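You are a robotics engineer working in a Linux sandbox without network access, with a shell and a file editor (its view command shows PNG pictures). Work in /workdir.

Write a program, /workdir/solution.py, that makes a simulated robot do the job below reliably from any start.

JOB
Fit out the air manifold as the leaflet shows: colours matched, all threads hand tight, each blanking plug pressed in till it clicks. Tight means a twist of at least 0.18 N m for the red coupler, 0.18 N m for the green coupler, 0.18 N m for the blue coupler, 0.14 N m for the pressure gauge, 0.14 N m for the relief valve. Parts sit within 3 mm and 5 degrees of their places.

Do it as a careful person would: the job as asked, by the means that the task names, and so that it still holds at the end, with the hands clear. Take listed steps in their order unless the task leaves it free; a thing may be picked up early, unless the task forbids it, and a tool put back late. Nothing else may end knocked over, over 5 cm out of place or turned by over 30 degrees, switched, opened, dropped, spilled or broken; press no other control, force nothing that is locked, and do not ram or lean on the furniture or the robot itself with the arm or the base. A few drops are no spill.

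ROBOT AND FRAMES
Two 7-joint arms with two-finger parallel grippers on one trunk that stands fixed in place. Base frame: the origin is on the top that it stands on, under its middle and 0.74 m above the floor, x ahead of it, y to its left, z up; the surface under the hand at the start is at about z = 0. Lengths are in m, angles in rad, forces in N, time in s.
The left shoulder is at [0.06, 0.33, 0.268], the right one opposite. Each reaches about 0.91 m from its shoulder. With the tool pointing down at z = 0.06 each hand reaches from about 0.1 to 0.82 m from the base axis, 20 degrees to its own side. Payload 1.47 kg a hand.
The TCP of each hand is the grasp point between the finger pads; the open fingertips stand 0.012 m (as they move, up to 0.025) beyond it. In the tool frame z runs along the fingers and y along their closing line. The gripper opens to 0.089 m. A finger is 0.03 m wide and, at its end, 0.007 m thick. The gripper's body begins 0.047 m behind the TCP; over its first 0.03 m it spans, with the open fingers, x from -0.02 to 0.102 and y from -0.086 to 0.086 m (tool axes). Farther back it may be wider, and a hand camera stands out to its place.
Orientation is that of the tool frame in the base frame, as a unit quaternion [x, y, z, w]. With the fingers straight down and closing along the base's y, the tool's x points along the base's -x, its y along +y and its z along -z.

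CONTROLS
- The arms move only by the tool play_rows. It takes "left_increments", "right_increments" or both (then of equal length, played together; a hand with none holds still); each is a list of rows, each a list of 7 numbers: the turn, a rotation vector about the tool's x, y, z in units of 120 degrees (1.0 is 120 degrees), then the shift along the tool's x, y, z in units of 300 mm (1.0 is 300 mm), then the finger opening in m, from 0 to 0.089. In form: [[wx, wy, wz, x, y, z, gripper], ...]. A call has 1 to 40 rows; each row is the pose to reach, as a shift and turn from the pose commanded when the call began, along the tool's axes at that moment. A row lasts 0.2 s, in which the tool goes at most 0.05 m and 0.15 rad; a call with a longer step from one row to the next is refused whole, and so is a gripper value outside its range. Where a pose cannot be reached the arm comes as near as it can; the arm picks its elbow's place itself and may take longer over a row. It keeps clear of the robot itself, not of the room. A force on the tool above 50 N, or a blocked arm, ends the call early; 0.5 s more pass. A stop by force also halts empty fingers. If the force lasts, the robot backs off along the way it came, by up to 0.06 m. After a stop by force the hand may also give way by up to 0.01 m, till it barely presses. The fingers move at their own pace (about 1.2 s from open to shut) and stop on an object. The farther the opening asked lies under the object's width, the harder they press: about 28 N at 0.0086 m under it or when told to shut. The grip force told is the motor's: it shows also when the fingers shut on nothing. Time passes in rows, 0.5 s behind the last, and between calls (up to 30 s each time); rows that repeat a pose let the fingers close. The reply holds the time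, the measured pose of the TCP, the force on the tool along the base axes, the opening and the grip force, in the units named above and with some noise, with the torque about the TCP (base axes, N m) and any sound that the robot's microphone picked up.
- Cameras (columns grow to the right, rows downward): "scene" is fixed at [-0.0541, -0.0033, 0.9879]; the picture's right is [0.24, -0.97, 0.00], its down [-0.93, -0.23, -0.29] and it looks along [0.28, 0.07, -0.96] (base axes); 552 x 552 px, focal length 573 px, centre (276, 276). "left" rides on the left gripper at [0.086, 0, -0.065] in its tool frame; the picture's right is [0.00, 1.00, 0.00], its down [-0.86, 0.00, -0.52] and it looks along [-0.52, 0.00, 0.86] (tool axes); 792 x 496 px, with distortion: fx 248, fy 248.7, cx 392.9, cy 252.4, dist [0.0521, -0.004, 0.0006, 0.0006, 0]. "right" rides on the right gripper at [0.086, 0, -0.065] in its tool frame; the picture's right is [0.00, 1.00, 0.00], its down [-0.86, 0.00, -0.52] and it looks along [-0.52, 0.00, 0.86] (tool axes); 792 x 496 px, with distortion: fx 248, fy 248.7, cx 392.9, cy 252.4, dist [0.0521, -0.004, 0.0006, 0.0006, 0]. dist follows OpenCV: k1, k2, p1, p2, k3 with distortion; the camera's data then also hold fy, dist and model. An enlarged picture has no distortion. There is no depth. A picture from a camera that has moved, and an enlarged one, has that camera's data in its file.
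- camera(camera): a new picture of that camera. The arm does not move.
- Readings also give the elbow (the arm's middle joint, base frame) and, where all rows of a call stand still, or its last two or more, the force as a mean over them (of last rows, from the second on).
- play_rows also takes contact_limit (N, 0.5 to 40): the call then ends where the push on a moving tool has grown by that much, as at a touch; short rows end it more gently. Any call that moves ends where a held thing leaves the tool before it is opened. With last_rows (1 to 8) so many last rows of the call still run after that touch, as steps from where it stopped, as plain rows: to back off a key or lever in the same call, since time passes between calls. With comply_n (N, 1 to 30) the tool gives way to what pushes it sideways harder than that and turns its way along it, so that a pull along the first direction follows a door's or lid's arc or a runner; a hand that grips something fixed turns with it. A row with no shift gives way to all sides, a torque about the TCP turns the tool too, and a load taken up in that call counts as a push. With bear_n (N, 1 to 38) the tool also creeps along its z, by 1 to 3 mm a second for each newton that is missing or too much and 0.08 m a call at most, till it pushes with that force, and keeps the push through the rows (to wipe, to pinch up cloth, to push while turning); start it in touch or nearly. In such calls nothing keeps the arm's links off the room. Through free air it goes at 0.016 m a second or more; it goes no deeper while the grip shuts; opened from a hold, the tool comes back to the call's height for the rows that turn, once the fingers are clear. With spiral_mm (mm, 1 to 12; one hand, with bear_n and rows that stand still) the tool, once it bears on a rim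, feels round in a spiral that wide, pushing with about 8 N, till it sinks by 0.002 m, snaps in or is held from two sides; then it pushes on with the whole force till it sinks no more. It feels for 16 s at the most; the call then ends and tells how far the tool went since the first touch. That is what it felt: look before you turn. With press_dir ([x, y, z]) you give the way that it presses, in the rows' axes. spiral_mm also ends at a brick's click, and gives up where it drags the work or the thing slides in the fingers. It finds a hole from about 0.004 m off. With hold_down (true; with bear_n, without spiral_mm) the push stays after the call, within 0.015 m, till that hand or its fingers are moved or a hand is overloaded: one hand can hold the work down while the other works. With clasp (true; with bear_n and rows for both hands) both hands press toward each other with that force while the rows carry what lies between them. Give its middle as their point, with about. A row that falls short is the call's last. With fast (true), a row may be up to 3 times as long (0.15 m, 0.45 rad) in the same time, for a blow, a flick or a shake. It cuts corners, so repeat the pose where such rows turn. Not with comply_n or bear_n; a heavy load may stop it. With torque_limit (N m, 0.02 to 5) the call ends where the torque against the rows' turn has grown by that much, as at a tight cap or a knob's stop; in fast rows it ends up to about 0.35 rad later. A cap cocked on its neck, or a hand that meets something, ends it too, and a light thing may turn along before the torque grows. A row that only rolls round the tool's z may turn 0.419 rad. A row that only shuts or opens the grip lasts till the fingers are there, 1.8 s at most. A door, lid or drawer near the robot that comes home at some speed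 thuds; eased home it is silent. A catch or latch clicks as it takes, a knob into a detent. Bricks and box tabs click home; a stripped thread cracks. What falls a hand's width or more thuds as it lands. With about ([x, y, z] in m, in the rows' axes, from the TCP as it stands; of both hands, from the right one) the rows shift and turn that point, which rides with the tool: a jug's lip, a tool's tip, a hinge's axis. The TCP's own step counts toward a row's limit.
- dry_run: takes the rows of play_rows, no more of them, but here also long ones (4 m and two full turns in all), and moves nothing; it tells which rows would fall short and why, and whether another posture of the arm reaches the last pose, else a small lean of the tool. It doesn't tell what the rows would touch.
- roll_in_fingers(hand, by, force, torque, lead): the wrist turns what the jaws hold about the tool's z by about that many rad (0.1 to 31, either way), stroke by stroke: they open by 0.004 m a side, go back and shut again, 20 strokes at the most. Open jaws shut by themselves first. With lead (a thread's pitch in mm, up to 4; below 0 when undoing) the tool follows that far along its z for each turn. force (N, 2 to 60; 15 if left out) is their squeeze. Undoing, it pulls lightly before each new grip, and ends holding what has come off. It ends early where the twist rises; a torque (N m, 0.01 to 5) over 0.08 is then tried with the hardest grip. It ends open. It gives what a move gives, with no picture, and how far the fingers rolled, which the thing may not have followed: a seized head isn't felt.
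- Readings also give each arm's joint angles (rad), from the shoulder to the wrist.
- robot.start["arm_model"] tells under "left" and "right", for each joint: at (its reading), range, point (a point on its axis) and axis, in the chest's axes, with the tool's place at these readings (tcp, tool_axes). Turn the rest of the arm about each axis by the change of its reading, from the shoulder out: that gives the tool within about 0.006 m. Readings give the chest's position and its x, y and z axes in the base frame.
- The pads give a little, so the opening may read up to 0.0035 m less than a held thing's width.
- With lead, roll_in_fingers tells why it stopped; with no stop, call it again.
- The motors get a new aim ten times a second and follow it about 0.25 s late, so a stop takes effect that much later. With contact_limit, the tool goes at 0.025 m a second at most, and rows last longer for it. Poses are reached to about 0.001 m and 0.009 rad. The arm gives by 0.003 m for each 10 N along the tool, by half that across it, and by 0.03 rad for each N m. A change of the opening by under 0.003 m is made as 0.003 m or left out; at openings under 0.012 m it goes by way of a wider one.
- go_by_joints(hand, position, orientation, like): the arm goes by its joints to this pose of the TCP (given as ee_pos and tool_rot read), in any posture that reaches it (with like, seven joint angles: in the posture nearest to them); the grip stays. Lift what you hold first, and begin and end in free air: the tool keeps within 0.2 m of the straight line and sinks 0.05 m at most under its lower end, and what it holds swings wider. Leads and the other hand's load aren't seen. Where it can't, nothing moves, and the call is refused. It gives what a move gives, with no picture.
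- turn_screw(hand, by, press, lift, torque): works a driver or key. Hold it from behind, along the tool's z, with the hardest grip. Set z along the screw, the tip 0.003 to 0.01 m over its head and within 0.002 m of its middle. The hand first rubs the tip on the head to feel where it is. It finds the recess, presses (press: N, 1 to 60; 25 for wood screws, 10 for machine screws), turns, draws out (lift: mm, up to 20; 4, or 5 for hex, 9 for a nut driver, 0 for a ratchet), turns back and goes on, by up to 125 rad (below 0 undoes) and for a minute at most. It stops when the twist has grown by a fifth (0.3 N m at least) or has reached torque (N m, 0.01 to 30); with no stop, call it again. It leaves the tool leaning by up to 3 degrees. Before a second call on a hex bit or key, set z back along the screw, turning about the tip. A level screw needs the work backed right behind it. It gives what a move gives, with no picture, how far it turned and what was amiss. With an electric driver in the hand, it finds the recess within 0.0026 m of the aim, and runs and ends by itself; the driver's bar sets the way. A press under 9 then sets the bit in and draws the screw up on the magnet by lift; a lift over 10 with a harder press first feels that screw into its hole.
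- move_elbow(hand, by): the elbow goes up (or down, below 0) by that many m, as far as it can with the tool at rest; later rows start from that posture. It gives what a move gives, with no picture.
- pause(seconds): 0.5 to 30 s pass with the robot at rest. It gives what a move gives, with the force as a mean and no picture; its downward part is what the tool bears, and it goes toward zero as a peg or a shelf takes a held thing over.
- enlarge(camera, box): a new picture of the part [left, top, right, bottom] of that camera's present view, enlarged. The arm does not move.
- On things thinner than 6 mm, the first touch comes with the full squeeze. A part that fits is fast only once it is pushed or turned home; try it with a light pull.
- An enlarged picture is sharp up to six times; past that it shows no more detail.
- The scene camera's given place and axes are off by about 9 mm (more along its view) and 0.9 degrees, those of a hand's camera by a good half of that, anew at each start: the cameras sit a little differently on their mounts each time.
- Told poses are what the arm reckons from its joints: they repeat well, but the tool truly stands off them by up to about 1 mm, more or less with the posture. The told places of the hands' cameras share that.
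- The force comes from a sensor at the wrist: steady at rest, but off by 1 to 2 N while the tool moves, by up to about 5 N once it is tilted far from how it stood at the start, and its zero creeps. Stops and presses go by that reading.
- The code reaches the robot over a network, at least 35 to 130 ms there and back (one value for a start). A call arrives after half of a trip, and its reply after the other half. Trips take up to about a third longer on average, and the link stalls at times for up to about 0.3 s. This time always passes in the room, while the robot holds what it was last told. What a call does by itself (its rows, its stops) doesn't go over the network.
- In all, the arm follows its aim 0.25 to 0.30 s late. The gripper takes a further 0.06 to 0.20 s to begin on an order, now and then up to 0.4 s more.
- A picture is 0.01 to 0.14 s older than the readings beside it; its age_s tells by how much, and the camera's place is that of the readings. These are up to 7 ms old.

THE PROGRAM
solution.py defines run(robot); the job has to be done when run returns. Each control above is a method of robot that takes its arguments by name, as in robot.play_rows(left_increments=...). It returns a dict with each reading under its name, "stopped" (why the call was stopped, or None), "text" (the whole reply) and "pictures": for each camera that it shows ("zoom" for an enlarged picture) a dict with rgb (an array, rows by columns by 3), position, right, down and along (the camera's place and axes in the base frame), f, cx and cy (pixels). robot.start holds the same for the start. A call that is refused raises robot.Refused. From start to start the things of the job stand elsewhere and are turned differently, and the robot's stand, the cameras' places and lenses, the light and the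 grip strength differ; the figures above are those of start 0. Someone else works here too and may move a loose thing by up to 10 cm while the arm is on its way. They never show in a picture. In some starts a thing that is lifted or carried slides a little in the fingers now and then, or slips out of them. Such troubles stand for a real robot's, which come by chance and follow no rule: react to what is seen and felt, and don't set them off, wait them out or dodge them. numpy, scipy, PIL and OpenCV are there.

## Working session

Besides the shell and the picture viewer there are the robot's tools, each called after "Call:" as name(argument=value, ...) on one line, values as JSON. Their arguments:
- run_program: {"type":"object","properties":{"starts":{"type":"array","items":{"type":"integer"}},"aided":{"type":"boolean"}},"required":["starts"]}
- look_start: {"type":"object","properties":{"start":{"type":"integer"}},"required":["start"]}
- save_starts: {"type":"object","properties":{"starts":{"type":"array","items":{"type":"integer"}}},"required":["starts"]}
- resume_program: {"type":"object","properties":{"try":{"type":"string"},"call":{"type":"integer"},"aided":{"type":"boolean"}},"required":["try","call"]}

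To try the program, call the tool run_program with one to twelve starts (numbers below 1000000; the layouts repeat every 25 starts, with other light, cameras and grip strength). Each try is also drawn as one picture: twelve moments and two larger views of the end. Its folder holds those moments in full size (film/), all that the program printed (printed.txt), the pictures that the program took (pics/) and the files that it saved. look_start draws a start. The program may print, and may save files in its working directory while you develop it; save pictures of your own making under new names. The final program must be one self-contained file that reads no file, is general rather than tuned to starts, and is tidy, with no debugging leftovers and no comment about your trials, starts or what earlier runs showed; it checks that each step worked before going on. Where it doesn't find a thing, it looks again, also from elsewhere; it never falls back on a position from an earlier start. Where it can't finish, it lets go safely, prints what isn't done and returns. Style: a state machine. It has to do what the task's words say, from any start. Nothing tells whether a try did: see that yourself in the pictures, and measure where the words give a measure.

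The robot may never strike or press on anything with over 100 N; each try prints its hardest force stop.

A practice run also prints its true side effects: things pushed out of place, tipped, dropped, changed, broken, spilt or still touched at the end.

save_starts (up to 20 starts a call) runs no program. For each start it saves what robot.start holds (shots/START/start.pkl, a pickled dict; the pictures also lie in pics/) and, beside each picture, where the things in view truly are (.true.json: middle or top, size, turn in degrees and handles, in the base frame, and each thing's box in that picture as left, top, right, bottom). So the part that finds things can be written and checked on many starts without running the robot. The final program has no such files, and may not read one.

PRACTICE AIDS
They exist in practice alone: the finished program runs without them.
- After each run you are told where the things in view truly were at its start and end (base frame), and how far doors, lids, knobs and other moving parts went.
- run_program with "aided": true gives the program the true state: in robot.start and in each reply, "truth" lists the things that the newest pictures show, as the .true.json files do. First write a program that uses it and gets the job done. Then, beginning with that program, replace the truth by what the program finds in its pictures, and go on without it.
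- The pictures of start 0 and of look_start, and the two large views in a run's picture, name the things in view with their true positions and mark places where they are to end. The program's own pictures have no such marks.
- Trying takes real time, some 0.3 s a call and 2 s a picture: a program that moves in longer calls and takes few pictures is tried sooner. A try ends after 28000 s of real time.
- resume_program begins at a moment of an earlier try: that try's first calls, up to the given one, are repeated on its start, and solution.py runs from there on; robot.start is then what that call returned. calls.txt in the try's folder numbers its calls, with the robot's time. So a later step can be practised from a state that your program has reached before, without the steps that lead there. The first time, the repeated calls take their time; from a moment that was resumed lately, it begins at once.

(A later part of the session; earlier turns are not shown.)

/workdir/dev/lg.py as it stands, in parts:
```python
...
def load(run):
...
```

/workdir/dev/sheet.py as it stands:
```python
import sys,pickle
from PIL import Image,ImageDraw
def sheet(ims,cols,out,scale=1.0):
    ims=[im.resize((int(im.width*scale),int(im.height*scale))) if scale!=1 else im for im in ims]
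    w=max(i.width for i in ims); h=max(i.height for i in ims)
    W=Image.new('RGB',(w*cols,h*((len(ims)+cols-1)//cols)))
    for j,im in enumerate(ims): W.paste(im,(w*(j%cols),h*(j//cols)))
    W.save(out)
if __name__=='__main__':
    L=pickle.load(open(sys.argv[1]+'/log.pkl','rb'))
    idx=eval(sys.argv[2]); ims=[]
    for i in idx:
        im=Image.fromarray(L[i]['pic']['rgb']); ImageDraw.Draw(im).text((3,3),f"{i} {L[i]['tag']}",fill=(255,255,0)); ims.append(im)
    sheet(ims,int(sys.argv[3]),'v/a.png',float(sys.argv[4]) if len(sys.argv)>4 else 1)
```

```bash
cd /workdir; cat src/50_arm.py src/55_calib.py src/25_rims.py src/27_shape.py
```

```text
# ---------------------------------------------------------------- moving an arm

SIDEWAYS_GIVE = 0.00015
ROW_TURN, ROW_SHIFT = np.radians(120), 0.3


class Arm:
    """One arm with its hand and camera; readings is shared by both arms."""

    def __init__(self, robot, side, readings):
        self.robot, self.side, self.readings = robot, side, readings
        self.chain = Chain(robot.start, side)
        self.opening = min(WIDE_OPEN, round(self.width, 3))
        place, axes = View(robot.start["pictures"][side]).told
        tool = Rotation.from_quat(robot.start[side + "_tool_rot"]).as_matrix()
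        self.camera_place, self.camera_axes = (place - robot.start[side + "_ee_pos"]) @ tool, tool.T @ axes
        self.mount = np.zeros(6)
        self.sounds = []
        self.aim = self.position, self.axes

    @property
    def position(self):
        return np.array(self.readings[self.side + "_ee_pos"])

    @property
    def axes(self):
        return Rotation.from_quat(self.readings[self.side + "_tool_rot"]).as_matrix()

    @property
    def joints(self):
        return np.array(self.readings[self.side + "_joint angles"])

    @property
    def width(self):
        return self.readings[self.side + "_grip_width"]

    @property
    def force(self):
        return np.array(self.readings[self.side + "_force"])

    def holds(self, width):
        return abs(self.width - width) < 0.004 and self.width > self.opening + 0.001

    def balls(self):
        return self.chain.balls(self.joints, self.opening)[0], self.chain.radii

    def command(self, name, **arguments):
        try:
            reply = getattr(self.robot, name)(**arguments)
        except self.robot.Refused as refusal:
            raise Setback(f"{name} was refused: {refusal}") from None
        self.sounds += [line for line in reply["text"].splitlines() if line.startswith("heard")]
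        self.readings.update({key: value for key, value in reply.items() if key.startswith(SIDES)})
        return reply

    def aim_here(self):
        """Rows start from the commanded pose; after a stop or a touch that is the tool's own."""
        self.aim = self.position, self.axes

    def play(self, rows, **limits):
        reply = self.command("play_rows", **{self.side + "_increments": rows}, **limits)
        here, frame = self.aim
        self.aim = (here + frame @ rows[-1][3:6] * ROW_SHIFT,
                    frame @ Rotation.from_rotvec(np.array(rows[-1][:3]) * ROW_TURN).as_matrix())
        if reply["stopped"] or "bear_n" in limits:
            self.aim_here()
        return reply

    def rows_along(self, points, axes=None, pace=0.03):
        """Rows that pass the points in turn; the tool takes its new axes on the first stretch."""
        here, frame = self.aim
        turn = np.zeros(3) if axes is None else Rotation.from_matrix(frame.T @ axes).as_rotvec()
        rows, shift, turned = [], np.zeros(3), np.zeros(3)
        for point in points:
            goal = (point - here) @ frame
            count = int(max(norm(goal - shift) / pace, norm(turn - turned) / 0.13)) + 1
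            for share in np.arange(1, count + 1) / count:
                rows.append([*((turned + share * (turn - turned)) / ROW_TURN).tolist(),
                             *((shift + share * (goal - shift)) / ROW_SHIFT).tolist(), float(self.opening)])
            shift, turned = goal, turn
        return rows

    def still(self, count=1):
        return [[0, 0, 0, 0, 0, 0, float(self.opening)]] * count

    def glide(self, *points, axes=None, pace=0.03, **limits):
        """Moves through free air and comes to rest; anything that stops the move is a setback."""
        for remaining in (points, points[-1:]):
            rows = self.rows_along(remaining, axes, pace)
            reply = self.play(rows + rows[-1:] * 2, **limits)
            if reply["stopped"]:
                raise Setback(f"the {self.side} hand was stopped: {reply['stopped']}")
            if norm(self.position - points[-1]) < 0.0015:
                return
            self.aim_here()
        if norm(self.position - points[-1]) > 0.004:
            raise Setback(f"the {self.side} hand does not reach its goal")

    def feel_along(self, point, force, pace=0.002):
        """Moves slowly toward the point; tells whether it met this force on the way."""
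        rows = self.rows_along([point], pace=max(pace, norm(point - self.aim[0]) / 36))
        return bool(self.play(rows + rows[-1:] * 2, contact_limit=force)["stopped"])

    def bear(self, force):
        """Pushes along the tool with this force, and eases what the last push has built up sideways."""
        ease = (self.force @ self.axes * [1, 1, 0] * SIDEWAYS_GIVE / ROW_SHIFT).tolist()
        self.play([[0, 0, 0, *ease, float(self.opening)]] * 8, bear_n=force)

    def back_off(self, distance):
        """Draws the tool back along its fingers, whatever it was last told."""
        rows = self.rows_along([self.aim[0] - distance * self.aim[1][:, 2]], pace=0.008)
        self.play(rows + rows[-1:] * 2)
        self.aim_here()

    def grip(self, opening):
        self.opening = opening
        return self.play(self.still())

    def swing(self, goal, stride=1.0):
        """Goes to a posture by the joints, in pieces short enough to keep to the planned line."""
        start = self.joints
        count = int(np.abs((goal - start) * [1, 1, 1, 1, 1, 1.4, 0.3]).max() / stride) + 1
        for joints in np.linspace(start, goal, count + 1)[1:]:
            (position,), (axes,) = self.chain.pose(joints)
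            try:
                reply = self.command("go_by_joints", hand=self.side, position=position.tolist(), like=joints.tolist(),
                                     orientation=Rotation.from_matrix(axes).as_quat().tolist())
            except Setback:
                if stride < 0.2:
                    raise
                self.swing(joints, stride / 3)
                continue
            self.aim = position, axes
            if reply["stopped"]:
                self.aim_here()
                raise Setback(f"the {self.side} arm was stopped on its way: {reply['stopped']}")

    def look(self):
        return View(self.command("camera", camera=self.side)["pictures"][self.side], self.mount)

    def expected_view(self, *pose):
        """The camera's place and lens at a pose of the tool, or at its present one, without a new picture."""
        position, axes = pose or (self.position, self.axes)
        right, down, along = (axes @ self.camera_axes).T
        return View(dict(self.robot.start["pictures"][self.side], right=right, down=down, along=along,
                         position=position + axes @ self.camera_place), self.mount)

    def look_closely(self, point, radius, mount=None):
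        """An enlarged picture of the ball of this radius round the point, or None if out of view."""
        mount = self.mount if mount is None else mount
        view = self.expected_view()
        view.set_mount(mount)
        if not view.sees(point, margin=12):
            return None
        reach = np.abs(view.project(point + radius * np.vstack([view.axes.T[:2], -view.axes.T[:2]]))
                       - view.project(point)).max(0)
        half = view.size / 2 * np.clip((2 * reach / view.size).max(), 1 / 6, 0.5)
        middle = np.clip(view.project(point), half, view.size - half)
        box = np.round(np.r_[middle - half, middle + half]).astype(int).tolist()
        return View(self.command("enlarge", camera=self.side, box=box)["pictures"]["zoom"], mount)


def fit_mount(sightings, manifold):
    """Finds the camera's mount and the manifold's place from studs seen in many poses; also counts those that fit."""
    def manifold_at(values):
        return Manifold(at_height(values[6:8], 0), heading(values[8]))

    def misfits(values):
        errors = []
        for view, port, pixel in sightings:
            view.set_mount(values[:6])
            stud = manifold_at(values).stud(port)
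            errors.append((view.on_plane(pixel, stud[2]) - stud)[:2])
        return np.array(errors)

    def residuals(values):
        errors = misfits(values) / 0.0002
        return np.r_[(errors / (1 + norm(errors)[:, None] ** 2) ** 0.25).ravel(), (values - guess) / doubt]

    guess = np.r_[np.zeros(6), manifold.middle[:2], azimuth(manifold.along)]
    doubt = np.r_[[0.004] * 3, [0.006] * 3, 0.015, 0.015, 0.05]
    values = least_squares(residuals, guess, x_scale=doubt).x
    return values[:6], manifold_at(values), int((norm(misfits(values)) < 0.0006).sum())


LEVEL = np.eye(3)[:2]
HUES = {"red": (0, 13, 0.45), "green": (132, 40, 0.25), "blue": (228, 20, 0.42), "yellow": (50, 13, 0.4)}


def square_to(axis):
    """Two unit vectors square to the axis and to each other, the first one level."""
    first = unit(np.cross(axis, UP if abs(axis[2]) < 0.9999 else LEVEL[0]))
    return np.array([first, np.cross(axis, first)])


def circle(middle, radius, plane=LEVEL, count=48):
    return middle + radius * heading(np.linspace(0, 2 * np.pi, count, endpoint=False))[:, :2] @ plane


def square_grid(middle, reach, step, plane=LEVEL):
    """Points of a square round the middle; columns run along the plane's first vector."""
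    offsets = np.arange(-round(reach / step), round(reach / step) + 1) * step
    return middle + np.stack(np.meshgrid(offsets, offsets), -1) @ plane


def material_mask(rgb, material):
    """Where a picture shows a colour, or brass, black or pale stuff."""
    hsv = cv2.cvtColor(cv2.GaussianBlur(np.float32(rgb) / 255, (0, 0), 0.7), cv2.COLOR_RGB2HSV)
    hue, strength, light = np.moveaxis(hsv, -1, 0)
    if material in HUES:
        middle, spread, least = HUES[material]
        return (np.abs((hue - middle + 180) % 360 - 180) < spread) & (strength > least) & (light > 0.08)
    if material == "brass":
        return (hue > 15) & (hue < 70) & (strength + (hue - 30) / 60 > 0.68)
    if material == "black":
        return light < 0.2
    return (strength < 0.3) & (light > 0.25)


def edge_field(patch):
    """Each pixel's edge as a complex number: twice its direction, and its strength from 0 to 1."""
    patch = cv2.GaussianBlur(np.sqrt(patch.astype(np.float32)), (0, 0), 1.2)
    across, down = (cv2.Sobel(patch, cv2.CV_32F, *order, scale=1 / 8) for order in ((1, 0), (0, 1)))
    edges = ((across + 1j * down) ** 2).sum(-1)
    return edges / (np.abs(edges) + 0.12 ** 2)


def rim_scores(view, rims, near, reach, step):
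    """How well level circles (radius, depth under the top, share seen) fit round each point."""
    seen = []
    for radius, depth, share in rims:
        scale = (view.position[2] - near[2]) / (view.position[2] - near[2] + depth)
        facing = azimuth(view.position - near)
        angles = facing + share * np.linspace(-np.pi, np.pi, int(720 * share), endpoint=False)
        places = (view.position - near) * (1 - scale) + radius * scale * heading(angles)
        seen.append((places[:, :2] / step, angles))
    places, angles = (np.concatenate(parts) for parts in zip(*seen))
    half = int(np.abs(places).max()) + 2
    kernel = np.zeros((2 * half + 1,) * 2, complex)
    np.add.at(kernel, tuple(np.round(places + half).astype(int).T[::-1]), np.exp(2j * angles) / len(angles))
    grid = square_grid(near, reach + half * step, step)
    edges = edge_field(view.sample(grid)) * view.sees(grid, margin=4)
    scores = sum(cv2.filter2D(np.float32(part(edges)), -1, np.float32(part(kernel))) for part in (np.real, np.imag))
    return scores[half:-half, half:-half], grid[half:-half, half:-half]


def fit_rim(view, middle, radius, band):
    """The middle of the level circle that fits the edge within band of the given one."""
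    angles = np.linspace(0, 2 * np.pi, 96, endpoint=False)
    spokes = heading(angles)
    for width in (band, 0.6 * band):
        offsets = np.linspace(-2 * width, 2 * width, 81)
        colours = np.sqrt(view.sample(middle + spokes[:, None] * (radius + offsets)[:, None]).astype(float))
        slope = norm(gaussian_filter1d(gaussian_filter1d(colours, 0.7, 0, mode="wrap"), 3, 1, order=1))
        slope *= np.exp(-0.5 * (offsets / width) ** 2)
        found, weights = offsets[slope.argmax(1)], np.minimum(1, slope.max(1) / np.median(slope.max(1) + 1e-9))
        design = np.c_[spokes[:, :2], np.ones(len(spokes))]
        misfit = np.zeros(len(found))
        for _ in range(8):
            trust = weights / np.hypot(1, misfit / (0.2 * band))
            change = np.linalg.lstsq(design * trust[:, None], found * trust, rcond=None)[0]
            misfit = found - design @ change
        middle, radius = middle + np.r_[change[:2], 0], radius + change[2]
    return middle


def find_rims(view, rims, near, reach, least=0.55, material=None):
    """The middle of the top that shows these circles, within reach of a point at its height, or None."""
    if view is None:
        return None
    radius, depth, _ = rims[0]
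    step = max(0.00015, 0.6 * norm(view.position - near) / view.focus[0], radius / 70)
    scores, grid = rim_scores(view, rims, near, reach, step)
    if material:
        share = cv2.blur(np.float32(material_mask(view.sample(grid), material)), (int(2 * radius / step),) * 2)
        scores = scores * (share > 0.4)
    best = np.unravel_index(scores.argmax(), scores.shape)
    if scores[best] < least:
        return None
    return fit_rim(view, grid[best] - depth * UP, radius, max(0.0005, 2.5 * step)) + depth * UP


# ---------------------------------------------------------------- matching a part's shape

SHADES = np.array([[(k * 5 % 7) * 40, (k * 3 % 5) * 60, (k % 3) * 120] for k in range(16)], np.uint8)


class Patch:
    """A picture laid onto a plane through a part's middle, to be matched with drawings of that part."""

    def __init__(self, view, part, reach, step, plane=LEVEL):
        self.eye, self.middle, self.plane, self.step = view.position, part.middle, plane, step
        self.half = round(0.042 / step)
        self.shifts = square_grid(np.zeros(3), reach, step, plane)
        grid = square_grid(self.middle, (len(self.shifts) // 2 + self.half) * step, step, plane)
        rgb = view.sample(grid)
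        edges = edge_field(rgb) * view.sees(grid, margin=4)
        self.materials = sorted({section.material for section in part.kind.sections})
        masks = [material_mask(rgb, part.colour if name == "colour" else name) for name in self.materials]
        self.maps = np.float32([edges.real, edges.imag, *masks])

    def outline(self, points):
        """The outline of these points as the eye sees it on the plane, in sixteenths of a pixel."""
        normal, rays = np.cross(*self.plane), points - self.eye
        flat = self.eye + rays * ((self.middle - self.eye) @ normal / (rays @ normal))[:, None]
        pixels = (flat - self.middle) @ self.plane.T / self.step + self.half
        return cv2.convexHull(np.int32(16 * (pixels - 0.5 * unit(pixels - pixels.mean(0)))))

    def draw(self, part):
        """Numbers each pixel by the face that it shows: side, end or bore of one of the sections."""
        faces = np.zeros((2 * self.half + 1,) * 2, np.uint8)
        plane, from_top = square_to(part.axis), (self.eye - part.middle) @ part.axis > 0
        for k, section in list(enumerate(part.kind.sections))[::-1 if from_top else 1]:
            near, far = (part.top - depth * part.axis for depth in section[:2][::1 if from_top else -1])
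            end = circle(near, section.radius, plane)
            shapes = [np.vstack([end, circle(far, section.radius, plane)]), end, circle(near, section.bore, plane)]
            for face, points in enumerate(shapes[:3 if section.bore else 2]):
                cv2.fillConvexPoly(faces, self.outline(points), 3 * k + face + 1, shift=4)
        return faces

    def compare(self, part):
        """At each of the shifts: how well the part's edges fit, and the share of it that has its colours."""
        faces = self.draw(part)
        edges = edge_field(SHADES[faces])
        edges /= np.abs(edges).sum() + 1e-9
        of_section = [self.materials.index(section.material) for section in part.kind.sections]
        stuff = np.array([-1] + [index for own in of_section for index in (own, own, -1)])[faces]
        areas = [(stuff == index) / (1 + (stuff >= 0).sum()) for index in range(len(self.materials))]
        sums = [cv2.matchTemplate(layer, np.float32(kernel), cv2.TM_CCORR)
                for layer, kernel in zip(self.maps, [edges.real, edges.imag, *areas])]
        return sum(sums[:2]), sum(sums[2:])


class Match(NamedTuple):
    score: float
    share: float
    part: "Part"

    @property
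    def is_good(self):
        return self.score > 0.8 and self.share > 0.55


def best_of(matches):
    return max(matches, key=lambda match: match.score)


def match(patches, part, allowed=True):
    """The part at the allowed shift at which it fits all patches best."""
    edges, shares = np.mean([patch.compare(part) for patch in patches], axis=0)
    scores = (edges + 0.5 * shares) * allowed
    best = np.unravel_index(scores.argmax(), scores.shape)
    return Match(scores[best], shares[best], part.moved(patches[0].shifts[best]))


def refine(patches, part, hinges=()):
    """Climbs to the best fit by moves toward the eyes and turns about the hinges."""
    sight = unit(np.mean([patch.eye for patch in patches], axis=0) - part.middle)
    best = match(patches, part)
    for size in (4, 4, 4, 2, 2, 1, 1, 0.5):
        tries = [best.part.moved(sign * size * 0.0008 * sight) for sign in (-1, 1)]
        tries += [best.part.turned(sign * size * 0.03 * hinge) for hinge in hinges for sign in (-1, 1)]
        best = best_of([best] + [match(patches, other) for other in tries])
    return best
```

```bash
cd /workdir; cat src/30_find.py
```

```text
# ---------------------------------------------------------------- the things of the job

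COLOURS = ("red", "green", "blue")
BOARD_TOP, PEG_TOP, MANIFOLD_TOP = 0.005, 0.022, 0.042
TAG_OFFSET = 0.0165
PORTS = {"gauge": 0.135, "red": 0.062, "green": 0.0, "blue": -0.062, "valve": -0.125}
STUD_TOPS = {"gauge": 0.056, "red": 0.060, "green": 0.060, "blue": 0.060, "valve": 0.056}
STUD_RIMS = ((0.0053, 0, 1), (0.0062, 0.001, 0.4))
THREAD_PITCH_MM = 1.337
CELL = 0.14


class Section(NamedTuple):
    """A round piece of a part, between two depths under its top."""
    start: float
    end: float
    radius: float
    bore: float
    material: str


@dataclass(frozen=True)
class Kind:
    """A sort of part.

    rims are the circles that its top shows. It is gripped at its waist, which lies that far under its top,
    is that wide and is held that far beyond the TCP. stored, seated and fitted are heights of its top:
    on its board, set on its port, and fast. tilts are those at which it may come to rest.
    """
    name: str
    sections: tuple
    rims: tuple
    width: float
    waist: float
    beyond: float
    stored: float
    seated: float
    fitted: float
    tilts: tuple = (0, np.pi / 2, np.pi)
    twist: float = 0.0

    @property
    def length(self):
        return self.sections[-1].end


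def profile(*pieces):
    """Sections from the top down, each given by length, radius and bore in mm, and its material."""
    ends = np.cumsum([piece[0] for piece in pieces]) / 1000
    return tuple(Section(end - length / 1000, end, radius / 1000, bore / 1000, material)
                 for end, (length, radius, bore, material) in zip(ends, pieces))


RING = Kind("sealing ring", profile((4, 11.7, 7, "pale")), rims=((.0068, 0, 1), (.0119, 0, 1)),
            width=.024, waist=.002, beyond=.0205, stored=.017, seated=.050, fitted=.050,
            tilts=(0, 0.45, 0.9, np.pi / 2))
COUPLER = Kind("coupler", profile((5, 10, 5, "brass"), (22.5, 13.5, 0, "colour"), (4.5, 10.3, 0, "brass"),
                                  (14, 11.6, 6.5, "brass")), rims=((.0103, 0, 1), (.0042, .001, 1)),
               width=.027, waist=.016, beyond=.008, stored=.051, seated=.1005, fitted=.096, twist=0.28)
GAUGE = Kind("pressure gauge", profile((5, 24.8, 22, "pale"), (13.5, 24.8, 0, "black"), (19.5, 10.5, 6.5, "brass")),
             rims=((.0214, -.001, 1), (.0248, 0, 1)), tilts=(0, 0.98, np.pi / 2, np.pi),
             width=.050, waist=.009, beyond=.010, stored=.043, seated=.0885, fitted=.084, twist=0.23)
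VALVE = Kind("relief valve", profile((1.2, 6.3, 0, "brass"), (6, 8, 0, "brass"), (4.3, 4, 0, "pale"),
                                     (23, 11.1, 0, "brass"), (13.5, 11.6, 6.5, "brass")),
             rims=((.008, .001, 1), (.0066, 0, 1)),
             width=.024, waist=.026, beyond=.016, stored=.053, seated=.0985, fitted=.094, twist=0.23)
PLUG = Kind("blanking plug", profile((2, 6.7, 0, "colour"), (18, 8.6, 0, "colour"), (4, 7.5, 0, "pale"),
                                     (15, 3.7, 0, "pale")), rims=((.0086, .001, 1), (.0068, 0, 1)),
            width=.018, waist=.010, beyond=.016, stored=.046, seated=.1215, fitted=.120)
KINDS = (GAUGE, COUPLER, VALVE, RING, PLUG)


@dataclass(eq=False)
class Part:
    """A part in the room or in a hand's own axes; its axis points from its foot to its top."""
    kind: Kind
    colour: str
    top: np.ndarray
    axis: np.ndarray
    measured: bool = False

    @property
    def middle(self):
        return self.top - self.kind.length / 2 * self.axis

    @property
    def waist(self):
        return self.top - self.kind.waist * self.axis

    @property
    def tilt(self):
        return np.arccos(np.clip(self.axis[2], -1, 1))

    @property
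    def is_upright(self):
        return self.tilt < 0.12

    @property
    def is_stored(self):
        return self.is_upright and abs(self.top[2] - self.kind.stored) < 0.0025

    @property
    def lowest(self):
        return min(self.top[2] - depth * self.axis[2] - section.radius * np.sin(self.tilt)
                   for section in self.kind.sections for depth in section[:2])

    def moved(self, shift):
        return replace(self, top=self.top + shift)

    def turned(self, turn):
        axis = Rotation.from_rotvec(turn).apply(self.axis)
        return replace(self, top=self.middle + self.kind.length / 2 * axis, axis=axis)

    def laid(self, spot, tilt, toward=0.0):
        """The same part with its middle over the spot, resting at the spot's height."""
        axis = np.sin(tilt) * heading(np.array(toward)) + np.cos(tilt) * UP
        part = replace(self, top=spot + self.kind.length / 2 * axis, axis=axis)
        return part.moved((spot[2] - part.lowest) * UP)

    def out_of(self, position, axes):
        return replace(self, top=position + axes @ self.top, axis=axes @ self.axis)

    def into(self, position, axes):
        return replace(self, top=(self.top - position) @ axes, axis=self.axis @ axes)


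@dataclass(eq=False)
class Step:
    """One part to be fitted to one port."""
    kind: Kind
    port: str
    fast: bool = False
    done: bool = False

    @property
    def colour(self):
        return self.port if self.kind in (COUPLER, PLUG) else None

    @property
    def mouth(self):
        """The height at which the part's foot meets its stud or coupler."""
        return COUPLER.fitted if self.kind is PLUG else STUD_TOPS[self.port]

    def part_at(self, top):
        return Part(self.kind, self.colour, top, UP)

    def __str__(self):
        return f"{self.kind.name} on the {self.port} port"


@dataclass
class Manifold:
    """Where the manifold lies: its middle stud at table height, and the way to its inlet."""
    middle: np.ndarray
    along: np.ndarray

    @property
    def back(self):
        return np.cross(self.along, UP)

    def stud(self, port):
        return at_height(self.middle + PORTS[port] * self.along, STUD_TOPS[port])

    def spot(self, along, depth):
        return self.middle + along * self.along + depth * self.back

    def covers(self, point, margin=0.0):
        offset = point - self.middle
        return bool(abs(offset @ self.along - 0.025) < 0.18 + margin and abs(offset @ self.back) < 0.025 + margin)


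class Bench:
    """What is known of the things on the table."""

    def __init__(self):
        self.manifold = None
        self.loose = []
        self.pegs = []
        self.port_tops = dict(STUD_TOPS)

    def note(self, part):
        """Enters a part that was seen, in place of its earlier sighting and of what stood there."""
        def is_outdated(old):
            same = (old.kind, old.colour) == (part.kind, part.colour) and part.kind is not RING
            return same or norm((old.top - part.top)[:2]) < 0.018
        self.loose = [old for old in self.loose if not is_outdated(old)] + [part]

    def forget(self, part):
        self.loose = [other for other in self.loose if other is not part]

    def renew(self, cell, parts):
        """Enters the upright parts seen in a cell, in place of those that were known there."""
        self.loose = [old for old in self.loose if old.measured or np.abs(old.top - cell)[:2].max() > 0.45 * CELL]
        for part in parts:
            known = any(old.measured and norm((old.top - part.top)[:2]) < 0.025 for old in self.loose)
            if not known and not self.manifold.covers(part.top):
                self.note(part)

    def take(self, part):
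        self.forget(part)
        if part.is_stored:
            self.pegs.append((part.top, PEG_TOP, 0.011 if part.kind is PLUG else 0.006))

    def parts_for(self, step):
        return [part for part in self.loose if (part.kind, part.colour) == (step.kind, step.colour)]

    def depth(self, points):
        """How far points lie behind the manifold, toward the leaflet and the wall."""
        if self.manifold is None:
            return points[..., 0] - 0.2
        return (points - self.manifold.middle) @ self.manifold.back

    def room_to_wall(self, points):
        return 0.44 - self.depth(points)

    def room_to_leaflet(self, points):
        """Distance from the strip along the wall in which the leaflet leans and tall things stand."""
        return np.maximum((0.14 + 0.73 * points[..., 2] - self.depth(points)) / 1.24, points[..., 2] - 0.29)

    def obstacles(self, skip=None):
        """Balls that cover the manifold and the parts, without those that stand at skip."""
        if self.manifold is None:
            return np.zeros((0, 4))
        balls = [[*(self.manifold.middle + along * self.manifold.along)[:2], 0.019, 0.022]
                 for along in np.arange(-0.13, 0.2, 0.015)]
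        posts = [(self.manifold.stud(port), top, 0.025 if port == "gauge" and top > 0.07 else 0.013)
                 for port, top in self.port_tops.items()]
        posts += [(part.waist, max(part.top[2], 2 * part.middle[2] - part.lowest), part.kind.width / 2)
                  for part in self.loose]
        for place, top, radius in posts + self.pegs:
            if skip is None or norm((place - skip)[:2]) > 0.01:
                balls += [[*place[:2], z, radius] for z in np.arange(top - 0.8 * radius, -radius, -radius)]
        return np.array(balls)


# ---------------------------------------------------------------- finding things

def blobs(view, mask, z):
    """Middle and area of each patch of the mask, as if it lay level at this height."""
    count, labels, stats, middles = cv2.connectedComponentsWithStats(mask.astype(np.uint8))
    found = []
    for k in range(1, count):
        if stats[k, cv2.CC_STAT_AREA] >= 6:
            middle, right, below = view.on_plane(middles[k] + [[0, 0], [1, 0], [0, 1]], z)
            found.append((middle, stats[k, cv2.CC_STAT_AREA] * norm(np.cross(right - middle, below - middle))))
    return found


def find_manifold(view):
    """Looks for the red, green and blue tags in a row; gives the manifold or None."""
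    tags = [[middle for middle, area in blobs(view, material_mask(view.rgb, colour), MANIFOLD_TOP)
             if 1.2e-4 < area < 1.2e-3 and norm(middle) < 0.8] for colour in COLOURS]
    best, least = None, 0.014
    for red, green in product(*tags[:2]):
        if abs(norm(red - green) - PORTS["red"]) > 0.01:
            continue
        for blue in tags[2]:
            misfit = norm(red + blue - 2 * green) + abs(norm(red - blue) - 2 * PORTS["red"])
            along = unit(red - blue)
            if misfit < least and along[1] > 0:
                middle = (red + green + blue) / 3 + TAG_OFFSET * np.cross(along, UP)
                best, least = Manifold(at_height(middle, 0), along), misfit
    return best


def identify(view, kind, top):
    """The upright part whose top was outlined here, or None if its colours are not those of its kind."""
    inner, outer, depth, materials, least = {
        COUPLER: (.0112, .0128, .004, COLOURS, 0.45), PLUG: (.001, .006, 0, COLOURS, 0.9),
        VALVE: (.001, .006, 0, ("yellow",), 0.9), RING: (.008, .011, 0, ("pale",), 0.5),
        GAUGE: (.005, .020, 0, ("pale",), 0.5)}[kind]
    band = view.sample([circle(top - depth * UP, radius) for radius in np.linspace(inner, outer, 6)])
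    share, material = max((material_mask(band, material).mean(), material) for material in materials)
    return Part(kind, material if material in COLOURS else None, top, UP) if share > least else None


def overlooks(view, cell):
    """Whether the camera sees all of a square cell of the table, steeply enough."""
    corners = cell + CELL / 2 * np.array([[-1, -1, 0], [-1, 1, 0], [1, -1, 0], [1, 1, 0]])
    return bool(view.sees(corners, margin=3).all() and unit(cell - view.position)[2] < -0.74)


def find_parts(view, cell):
    """The upright parts in a cell of the table."""
    found = []
    for kind in KINDS:
        step = 0.0008 if kind is GAUGE else 0.0004
        scores, grid = rim_scores(view, kind.rims, at_height(cell, kind.stored), 0.52 * CELL, step)
        peaks = (scores == cv2.dilate(scores, np.ones((25, 25)))) & (scores > (0.45 if kind is PLUG else 0.6))
        for top in grid[peaks][np.argsort(-scores[peaks])]:
            if all(norm((top - other.top)[:2]) > other.kind.width / 2 + 0.008 for other in found):
                part = identify(view, kind, top)
                found += [part] if part else []
    return found


def match_any_way(views, part, spot, reach, taken=()):
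    """The best fit of the part at rest in any way within reach of the spot, away from the places taken."""
    matches = []
    for tilt in part.kind.tilts:
        poses = [part.laid(spot, tilt, toward) for toward in (ALL_YAWS if np.sin(tilt) > 0.01 else [0.0])]
        patches = [Patch(view, poses[0], reach, 0.0008) for view in views]
        allowed = np.all([norm((spot + patches[0].shifts - place)[..., :2]) > 0.014 for place in taken], axis=0)
        matches += [match(patches, pose, allowed) for pose in poses]
    return best_of(matches)


def find_stray(view, part, spot, taken):
    """The part as it lies in the cell round the spot and at the spot's height."""
    rough = match_any_way([view], part, spot, 0.54 * CELL, taken)
    return match_any_way([view], part, at_height(rough.part.middle, spot[2]), 0.012, taken)


def measure(views, part, heights, taken):
    """The pose of the part near its given place from two close pictures, or None if it is not there."""
    rough = best_of(match_any_way(views, part, at_height(part.middle, height), 0.025, taken) for height in heights)
    patches = [Patch(view, rough.part, 0.004, 0.0003) for view in views]
    fine = refine(patches, rough.part, square_to(rough.part.axis))
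    if not fine.is_good:
        return None
    found = fine.part
    if found.kind is RING and found.axis[2] < 0:
        found = found.turned(np.pi * square_to(found.axis)[0])
    rest = min(0, np.pi / 2, np.pi, key=lambda tilt: abs(tilt - found.tilt))
    if abs(rest - found.tilt) < 0.1:
        found = found.turned((found.tilt - rest) * square_to(found.axis)[0])
    return replace(found, measured=True)


def measure_held(view, part, closing):
    """Where a part lies between the fingers, which close along this direction; it may have slid."""
    sight = unit(view.position - part.middle)
    plane = np.array([closing, np.cross(sight, closing)])
    patches = [Patch(view, part, 0.011, 0.0003, plane)]
    allowed = np.abs(patches[0].shifts @ closing) < 0.002
    rough = best_of(match(patches, part.moved(shift * sight), allowed) for shift in np.arange(-0.012, 0.0121, 0.002))
    return refine([Patch(view, rough.part, 0.0015, 0.0002, plane)], rough.part)
```

```bash
cd /workdir; cat dev/trace.py dev/mk.sh; cat dev/lg.py dev/st.py dev/calls.py dev/mock.py dev/m1.py; cat dev/man.json; ls; ls tries 2>/dev/null | tail
```

```text
# ---- development tracing
QUIET = {'orient', 'calibrate', 'survey', 'choose', 'grasp', 'carry', 'seat', 'approach', 'tighten', 'press', 'check', 'finish'}
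def _traced(name):
    f = getattr(Job, name)
    def g(self, *a, **k):
        SPY.tag = f"{name} {self.step.port + ' ' + self.step.kind.name if self.step else ''}"; n = SPY.n; held = self.held
        r = f(self, *a, **k)
        if name not in QUIET: print(f'[{n}] {name} -> {r.name}', *([self.doubtful.middle, 'found', [(p.middle, round(p.tilt, 2)) for p in self.bench.parts_for(self.step) if p.measured]] if name == 'examine' else []))
        if name == 'choose' and r is State.GRASP and (self.plan.part.measured or not self.plan.to_port): p = self.plan; print(f'[{n}] {self.step}: {p.pick.side} lean {p.pick.lean:.2f}>{p.place.lean:.2f} port={p.to_port} cost {p.cost:.0f} w {p.width}')
        if name == 'carry' and self.held is not held: print(f'[{n}] {self.step} slid', ((self.held.top - held.top) * 1e3).round(1))
        if name == 'survey':
            pickle.dump(dict(M=(self.bench.manifold.middle, self.bench.manifold.along), **{s: a.mount for s, a in self.arms.items()}), open('state.pkl', 'wb'))
            if len(self.bench.loose) != 11: print('found', len(self.bench.loose))
        if name == 'finish': print('calls', SPY.n, 'clock', SPY.clock)
        return r
    setattr(Job, name, g)
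for _s in State:
    if hasattr(Job, _s.name.lower()): _traced(_s.name.lower())
#!/bin/bash
# mk.sh [driver]: builds solution.py; with a driver, that replaces the job
cd /workdir
if [ "$1" = final ]; then cat src/*.py > solution.py; else cat src/*.py $@ dev/wrap.py > solution.py; fi
python3 -m py_compile solution.py
import pickle,sys,glob,numpy as np,json,os
from PIL import Image,ImageDraw
from sheet import sheet
def src():
    import types
    m=types.ModuleType('sol'); sys.modules['sol']=m
    code=''.join(open(f).read() for f in sorted(glob.glob('/workdir/src/*.py')))
    exec(compile(code,'sol','exec'),m.__dict__); return m
def load(run):
    if not run.startswith('/'): run='/workdir/runs/'+run
    log=pickle.load(open(run+'/log.pkl','rb'))
    files=[f for f in sorted(glob.glob(run+'/pics/*.png'),key=lambda f:int(os.path.basename(f).split('_')[0])) if not os.path.basename(f).startswith('000')]
    ps=[p for e in log for p in e.get('reply',{}).get('pictures',{}).values()]
    files=files[len(files)-len(ps):]
    assert len(ps)==len(files),(len(ps),len(files))
    for p,f in zip(ps,files): p['file']=f
    return log
def pic(e):
    c,p=next(iter(e['reply']['pictures'].items())); p=dict(p); p['rgb']=np.array(Image.open(p['file']).convert('RGB')); return p
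def haspic(e): return bool(e.get('reply',{}).get('pictures'))
def show(es,cols,scale=1,out='/workdir/v/a.png',crop=None):
    ims=[]
    for e in es:
        im=Image.fromarray(pic(e)['rgb'])
        if crop: im=im.crop(crop)
        if scale!=1: im=im.resize((int(im.width*scale),int(im.height*scale)),Image.LANCZOS)
        ImageDraw.Draw(im).text((3,3),f"{e['n']} {e['tag']}",fill=(255,255,0)); ims.append(im)
    sheet(ims,cols,out)
from lg import *
S=src()
np.set_printoptions(precision=3,suppress=True,linewidth=200)
def state(run,n=None):
    log=load(run); k=int(run.split('start')[1])%25
    start=pickle.load(open(f'/workdir/shots/{k}/start.pkl','rb'))
    rd=dict(start)
    for e in log:
        if n is not None and e['n']>n: break
        rd.update({k:v for k,v in e.get('reply',{}).items() if k.startswith(('left','right','truth'))})
    return start,rd,log
def layout(k):
    """manifold and parts of a layout, from dev/lay.pkl"""
    return pickle.load(open('/workdir/dev/lay.pkl','rb'))[k]
from lg import *
import re
from scipy.spatial.transform import Rotation as R
np.set_printoptions(precision=1,suppress=True,linewidth=250)
log=load(sys.argv[1]); pat=sys.argv[2]; 
def short(r): return ' | '.join(l for l in r['text'].split('\n') if not l.startswith(('left','right','chest','clock')) or 'went' in l)
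for e in log:
    if (re.fullmatch(r'\d+-\d+',pat) and int(pat.split('-')[0])<=e['n']<=int(pat.split('-')[1])) or re.search(pat,e['tag']):
        kw=e['kw']; r=e.get('reply')
        if e['name'] in('enlarge','camera'):
            if len(sys.argv)>3: print(e['n'],e['name'],e['tag'])
            continue
        side=kw.get('hand') or ('left' if 'left_increments' in kw else 'right')
        k={a:b for a,b in kw.items() if a not in('hand','left_increments','right_increments','orientation','like','position','press_dir')}
        rows=kw.get(side+'_increments')
        print(e['n'],e['tag'][:12],side[0],e['name'][:6],k or '',(len(rows),np.array(rows[-1][3:6])*300,rows[-1][6]) if rows and 0 else (f'{len(rows)}r {np.array(rows[-1][3:6])*300}' if rows else ''),end=' ')
        if r is None: print('REFUSED',e['refused']); continue
        if side+'_ee_pos' in r: print('->',np.array(r[side+'_ee_pos'])*1e3,'F',np.array(r[side+'_force']),'w',round(r[side+'_grip_width']*1e3,1),'t',r['clock'],short(r).replace('the force on the tool changed by as much as was asked','CONTACT').split('; the commanded')[0][:170])
        else: print(short(r)[:150])
"""kinematic stand-in for the robot: tests choices and routes without the simulator"""
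from st import *
import time,json
from scipy.spatial.transform import Rotation as R
MAN=json.load(open('/workdir/dev/man.json')) if os.path.exists('/workdir/dev/man.json') else {}
def manifold(k):
    if str(k) in MAN: x,y,a=MAN[str(k)]; return S.Manifold(np.array([x,y,0]),S.heading(np.array(a)))
    st=layout(k)['studs']
    if st is None: return None
    y=min((-0.18,-0.06,0.02,0.12,0.24),key=lambda y:abs(y-st[2][1]))
    return S.Manifold(np.array([.195,y,0]),np.array([0,1.,0]))
class Robot:
    class Refused(Exception): pass
    def __init__(s,k):
        s.start=pickle.load(open(f'/workdir/shots/{k}/start.pkl','rb')); s.ch={d:S.Chain(s.start,d) for d in S.SIDES}
        s.q={d:np.array(s.start[d+'_joint angles']) for d in S.SIDES}; s.w={d:0.089 for d in S.SIDES}; s.n=0; s.minapart=9; s.pose={d:tuple(a[0] for a in s.ch[d].pose(s.q[d])) for d in S.SIDES}
    def reply(s,d):
        s.n+=1; (p,),(A,)=s.ch[d].pose(s.q[d]); o=S.SIDES[d=='left']
        s.minapart=min(s.minapart,S.ball_gaps(s.ch[d].balls(s.q[d],s.w[d]),s.ch[d].radii,s.ch[o].balls(s.q[o],s.w[o])[0],s.ch[o].radii)[0])
        return {'text':'','stopped':None,d+'_ee_pos':p,d+'_tool_rot':R.from_matrix(A).as_quat(),d+'_joint angles':s.q[d].copy(),d+'_grip_width':s.w[d]}
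    def go_by_joints(s,hand,position,orientation,like):
        s.q[hand]=np.array(like); s.pose[hand]=np.array(position),R.from_quat(orientation).as_matrix(); return s.reply(hand)
    def play_rows(s,**kw):
        d='left' if 'left_increments' in kw else 'right'; p,A=s.pose[d]
        for r in kw[d+'_increments'][::2]+kw[d+'_increments'][-1:]:
            g=p+A@r[3:6]*.3,A@R.from_rotvec(np.array(r[:3])*S.ROW_TURN).as_matrix(); s.q[d]=s.ch[d].solve(*g,s.q[d],6)[0][0]; s.w[d]=r[6]
        s.pose[d]=g; return s.reply(d)
def parts(k):
    out=[]
    for name,c in layout(k)['parts']:
        kind=[x for x in S.KINDS if x.name in name]
        if kind: out.append(S.Part(kind[0],next((x for x in S.COLOURS if x in name),None),S.at_height(c,kind[0].stored),S.UP))
    return out
from mock import *
def ready(k):
    M=manifold(k); r=Robot(k); J=S.Job(r)
    for arm in J.arms.values(): arm.glide(S.at_height(arm.position,max(arm.position[2],S.LOOKOUT_HEIGHT)))
    J.bench.manifold=M; J.look_out_over(M.middle)
    S.Arm.look_closely=lambda *a:S.View(r.start['pictures']['left']); S.find_parts=lambda *a:[]; S.find_rims=lambda v,r,n,*a,**k:n
    S.fit_mount=lambda *a:(np.zeros(6)+1e-9,M,18); J.calibrate(); J.calibrate(); J.survey(); J.bench.loose=parts(k); return J,r
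def tag(s): return f"{s.side[0]}{'F'*s.flipped}{'' if not s.lean else round(s.lean,2)}"
def carry(J):
    p=J.plan; kind=J.step.kind; arm=J.arms[p.pick.side]
    J.make_way(arm,p.pick,p.place); J.travel(p.pick,p.opening); arm.glide(*p.pick.places[1:]); J.bench.take(p.part); J.held=p.part.into(p.pick.places[-1],p.pick.axes); J.rise(arm)
    J.travel(p.place); arm.glide(*p.place.places[1:]); part=J.let_go(); J.rise(arm)
    if not p.to_port: return part
    J.bench.port_tops[J.step.port]=max(kind.seated,J.step.mouth); J.step.done=True
    if p.place.lean: J.approach(); J.rise(J.arm)
def trial(k):
    if manifold(k) is None: return
    t0=time.time(); out=[]; r=None
    try:
        J,r=ready(k)
        while J.choose() is S.State.GRASP:
            p=J.plan; out.append(f"{tag(p.pick)}:{p.cost:.0f}"+('' if p.to_port else 'R')); part=carry(J)
            if part: J.bench.note(S.replace(part,measured=True))
            elif p.place.lean: out[-1]+=f'>{tag(J.station)}:{J.station.cost:.0f}'
    except S.Setback as e: out.append('SETBACK '+str(e))
    print(k,' '.join(out),r and f'| apart {r.minapart:.3f} calls {r.n} {time.time()-t0:.0f}s',flush=True)
if __name__=='__main__':
    for k in map(int,sys.argv[1:]): trial(k)
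{"1": [0.2628319230445284, -0.2093496614667379, 2.36357880733512]}__pycache__
dev
pics
runs
shots
solution.py
src
src_old1
start0
v
```

```bash
cd /workdir/dev; ls ../runs | tail -8; python3 - <<'E'
from lg import *
np.set_printoptions(precision=2,suppress=True,linewidth=250)
import glob
for run in sorted(glob.glob('/workdir/runs/02[3-6]*')):
    try: log=load(run)
    except Exception as e: print(run,e); continue
    print(os.path.basename(run))
    prev={}
    for e in log:
        r=e.get('reply',{})
        if e['name']=='roll_in_fingers':
            s=e['kw']['hand']
            print('  ',e['n'],e['tag'][8:20],s[0],np.array(prev[s]),'->',np.array(r[s+'_joint angles']),r['stopped'] and r['stopped'][:30])
        for s in('left','right'):
            if s+'_joint angles' in r: prev[s]=r[s+'_joint angles']
E
```

```text
024_start29
024_start35
024_start41
025_start1
026_start13
026_start14
026_start21
026_start7
023_start1
023_start11
   176 red coupler l [ 1.06 -0.41  0.02  2.87  0.01  0.68 -0.39] -> [ 1.77 -0.54 -0.8   2.86 -0.56  0.75 -3.06] None
   177 red coupler l [ 1.77 -0.54 -0.8   2.86 -0.56  0.75 -3.06] -> [ 1.19 -0.41 -0.14  2.89 -0.08  0.65 -0.46] the twist at the wrist rose to
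   202 green couple l [ 1.12 -0.2   0.04  2.69  0.01  0.65 -0.52] -> [ 1.05 -0.19  0.12  2.7   0.02  0.63 -2.81] None
   203 green couple l [ 1.05 -0.19  0.12  2.7   0.02  0.63 -2.81] -> [ 0.67 -0.21  0.51  2.69  0.17  0.64  0.27] the twist at the wrist rose to
   228 blue coupler l [ 1.18 -0.02  0.04  2.5   0.    0.66 -0.25] -> [ 0.75 -0.01  0.47  2.5   0.01  0.65 -2.7 ] None
   229 blue coupler l [ 0.75 -0.01  0.47  2.5   0.01  0.65 -2.7 ] -> [ 0.65 -0.01  0.57  2.5   0.01  0.65  2.48] the twist at the wrist rose to
   253 gauge pressu l [ 0.46 -0.79  0.6   3.04  0.54  0.88  2.  ] -> [ 0.73 -0.7   0.25  3.06  0.22  0.78  0.01] the twist at the wrist rose to
   279 valve relief l [ 1.17  0.17  0.1   2.28 -0.03  0.69 -0.17] -> [ 0.4   0.28  0.89  2.26 -0.34  0.73 -2.57] None
   280 valve relief l [ 0.4   0.28  0.89  2.26 -0.34  0.73 -2.57] -> [ 0.75  0.21  0.52  2.26 -0.16  0.72 -0.01] the twist at the wrist rose to
023_start12
023_start2
023_start23
   172 red coupler l [ 1.04 -0.41  0.04  2.88  0.02  0.68 -0.41] -> [ 1.89 -0.58 -0.91  2.84 -0.65  0.81 -3.06] None
   173 red coupler l [ 1.89 -0.58 -0.91  2.84 -0.65  0.81 -3.06] -> [ 1.29 -0.4  -0.24  2.87 -0.15  0.67 -0.44] the twist at the wrist rose to
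   197 green couple r [ 1.16 -0.07  0.04  2.56  0.    0.66 -0.48] -> [ 0.64 -0.08  0.56  2.57  0.07  0.64  1.52] the twist at the wrist rose to
   225 blue coupler l [ 1.16 -0.02  0.06  2.5   0.    0.65 -0.45] -> [ 0.75 -0.01  0.48  2.5   0.    0.65 -2.72] None
   226 blue coupler l [ 0.75 -0.01  0.48  2.5   0.    0.65 -2.72] -> [ 0.71 -0.01  0.52  2.5   0.    0.65  0.73] the twist at the wrist rose to
   249 gauge pressu l [ 0.46 -0.8   0.59  3.05  0.55  0.88  2.  ] -> [ 0.73 -0.72  0.25  3.07  0.24  0.78  0.04] the twist at the wrist rose to
023_start5
   170 red coupler l [ 1.14 -0.91 -0.44  3.11 -0.43  0.93  1.54] -> [ 1.03 -0.86 -0.3   3.13 -0.31  0.88 -1.55] None
   171 red coupler l [ 1.03 -0.86 -0.3   3.13 -0.31  0.88 -1.55] -> [ 1.03 -0.86 -0.3   3.13 -0.32  0.88 -1.58] the twist at the wrist rose to
   196 green couple r [ 1.21  0.2   0.07  2.22 -0.02  0.72 -0.38] -> [ 1.11  0.2   0.17  2.24 -0.05  0.69  2.79] None
   197 green couple r [ 1.11  0.2   0.17  2.24 -0.05  0.69  2.79] -> [ 0.75  0.23  0.53  2.23 -0.18  0.7  -0.07] the twist at the wrist rose to
023_start6
023_start7
   179 red coupler r [ 0.98 -0.55  0.04  2.97  0.03  0.72 -0.05] -> [ 0.47 -0.63  0.64  2.96  0.52  0.78  1.56] the twist at the wrist rose to
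023_start8
023_start9
   177 red coupler l [ 1.9  -0.29 -0.89  2.67  2.78 -0.68 -0.58] -> [ 2.5  -0.93 -1.22  2.8   2.12 -1.09 -2.92] None
   178 red coupler l [ 2.5  -0.93 -1.22  2.8   2.12 -1.09 -2.92] -> [ 2.18 -0.43 -1.07  2.71  2.56 -0.74 -1.53] the twist at the wrist rose to
   203 green couple r [ 1.25  0.2   0.03  2.22 -0.01  0.72 -0.18] -> [ 1.12  0.21  0.16  2.22 -0.05  0.72  2.82] None
   204 green couple r [ 1.12  0.21  0.16  2.22 -0.05  0.72  2.82] -> [ 0.79  0.24  0.5   2.21 -0.16  0.74  0.13] the twist at the wrist rose to
024_start25
024_start29
024_start35
024_start41
/workdir/runs/025_start1 [Errno 2] No such file or directory: '/workdir/runs/025_start1/log.pkl'
026_start13
   178 red coupler r [ 1.17  0.09  0.08  2.36 -0.01  0.69  0.43] -> [ 0.93  0.11  0.32  2.36 -0.05  0.68  2.73] None
   179 red coupler r [ 0.93  0.11  0.32  2.36 -0.05  0.68  2.73] -> [ 0.67  0.13  0.58  2.35 -0.11  0.69 -0.48] the twist at the wrist rose to
   206 green couple l [ 1.1  -0.2   0.06  2.7   0.02  0.65  0.1 ] -> [ 1.08 -0.18  0.08  2.68  0.03  0.66 -2.89] None
   207 green couple l [ 1.08 -0.18  0.08  2.68  0.03  0.66 -2.89] -> [ 0.75 -0.2   0.42  2.68  0.13  0.66 -0.13] the twist at the wrist rose to
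   233 blue coupler r [ 1.07 -0.27  0.06  2.75  0.03  0.67 -0.55] -> [ 0.46 -0.33  0.72  2.75  0.34  0.68  1.47] the twist at the wrist rose to
   256 gauge pressu l [ 0.49 -0.78  0.55  3.05  0.52  0.86 -1.76] -> [ 1.45 -0.83 -0.7   3.04 -0.63  0.92 -3.06] None
   257 gauge pressu l [ 1.45 -0.83 -0.7   3.04 -0.63  0.92 -3.06] -> [ 0.89 -0.68  0.02  3.06  0.03  0.78 -0.52] the twist at the wrist rose to
   286 valve relief r [ 1.   -0.49  0.03  2.94  0.02  0.69  0.17] -> [ 0.42 -0.58  0.71  2.92  0.56  0.76  1.91] the twist at the wrist rose to
026_start14
026_start21
   180 red coupler l [ 1.3  -0.52 -0.67  2.87  2.67 -0.75 -1.88] -> [ 1.87 -1.   -0.99  2.98  2.22 -1.1  -2.98] None
   181 red coupler l [ 1.87 -1.   -0.99  2.98  2.22 -1.1  -2.98] -> [ 1.42 -0.57 -0.75  2.89  2.58 -0.77 -1.62] the twist at the wrist rose to
   216 green couple l [ 1.39 -0.31 -0.57  2.75  2.88 -0.67 -0.83] -> [ 2.23 -0.85 -1.09  2.86  2.23 -1.   -2.97] None
   217 green couple l [ 2.23 -0.85 -1.09  2.86  2.23 -1.   -2.97] -> [ 1.44 -0.29 -0.6   2.75  2.87 -0.66 -0.8 ] the twist at the wrist rose to
   242 blue coupler r [ 1.22  0.3   0.08  2.07 -0.03  0.76  1.53] -> [ 1.22  0.31  0.09  2.07 -0.05  0.76  2.77] None
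   243 blue coupler r [ 1.22  0.31  0.09  2.07 -0.05  0.76  2.77] -> [ 0.93  0.33  0.4   2.08 -0.2   0.76  0.87] the twist at the wrist rose to
   268 gauge pressu l [ 0.92 -0.62 -0.75  2.92  2.56 -0.8  -2.02] -> [ 1.27 -0.89 -0.95  2.96  2.3  -1.01 -2.52] None
   269 gauge pressu l [ 1.27 -0.89 -0.95  2.96  2.3  -1.01 -2.52] -> [ 1.3  -0.92 -0.97  2.98  2.27 -1.03 -2.49] None
   270 gauge pressu l [ 1.3  -0.92 -0.97  2.98  2.27 -1.03 -2.49] -> [ 1.11 -0.7  -0.86  2.94  2.43 -0.86 -1.84] the twist at the wrist rose to
   294 valve relief r [ 1.2   0.14  0.06  2.3  -0.01  0.7   0.45] -> [ 1.01  0.15  0.26  2.33 -0.06  0.66  2.77] None
   295 valve relief r [ 1.01  0.15  0.26  2.33 -0.06  0.66  2.77] -> [ 0.66  0.17  0.6   2.32 -0.17  0.68 -0.55] the twist at the wrist rose to
026_start7
   190 red coupler l [ 1.29  0.19 -0.01  2.23  0.    0.72  1.28] -> [ 0.59  0.27  0.7   2.22 -0.26  0.73 -0.78] the twist at the wrist rose to
   213 green couple r [ 1.91 -0.27 -0.91  2.66  2.8  -0.68 -0.18] -> [ 1.14 -0.16 -0.28  2.65  3.08 -0.65  3.05] the arm has no room for the st
```

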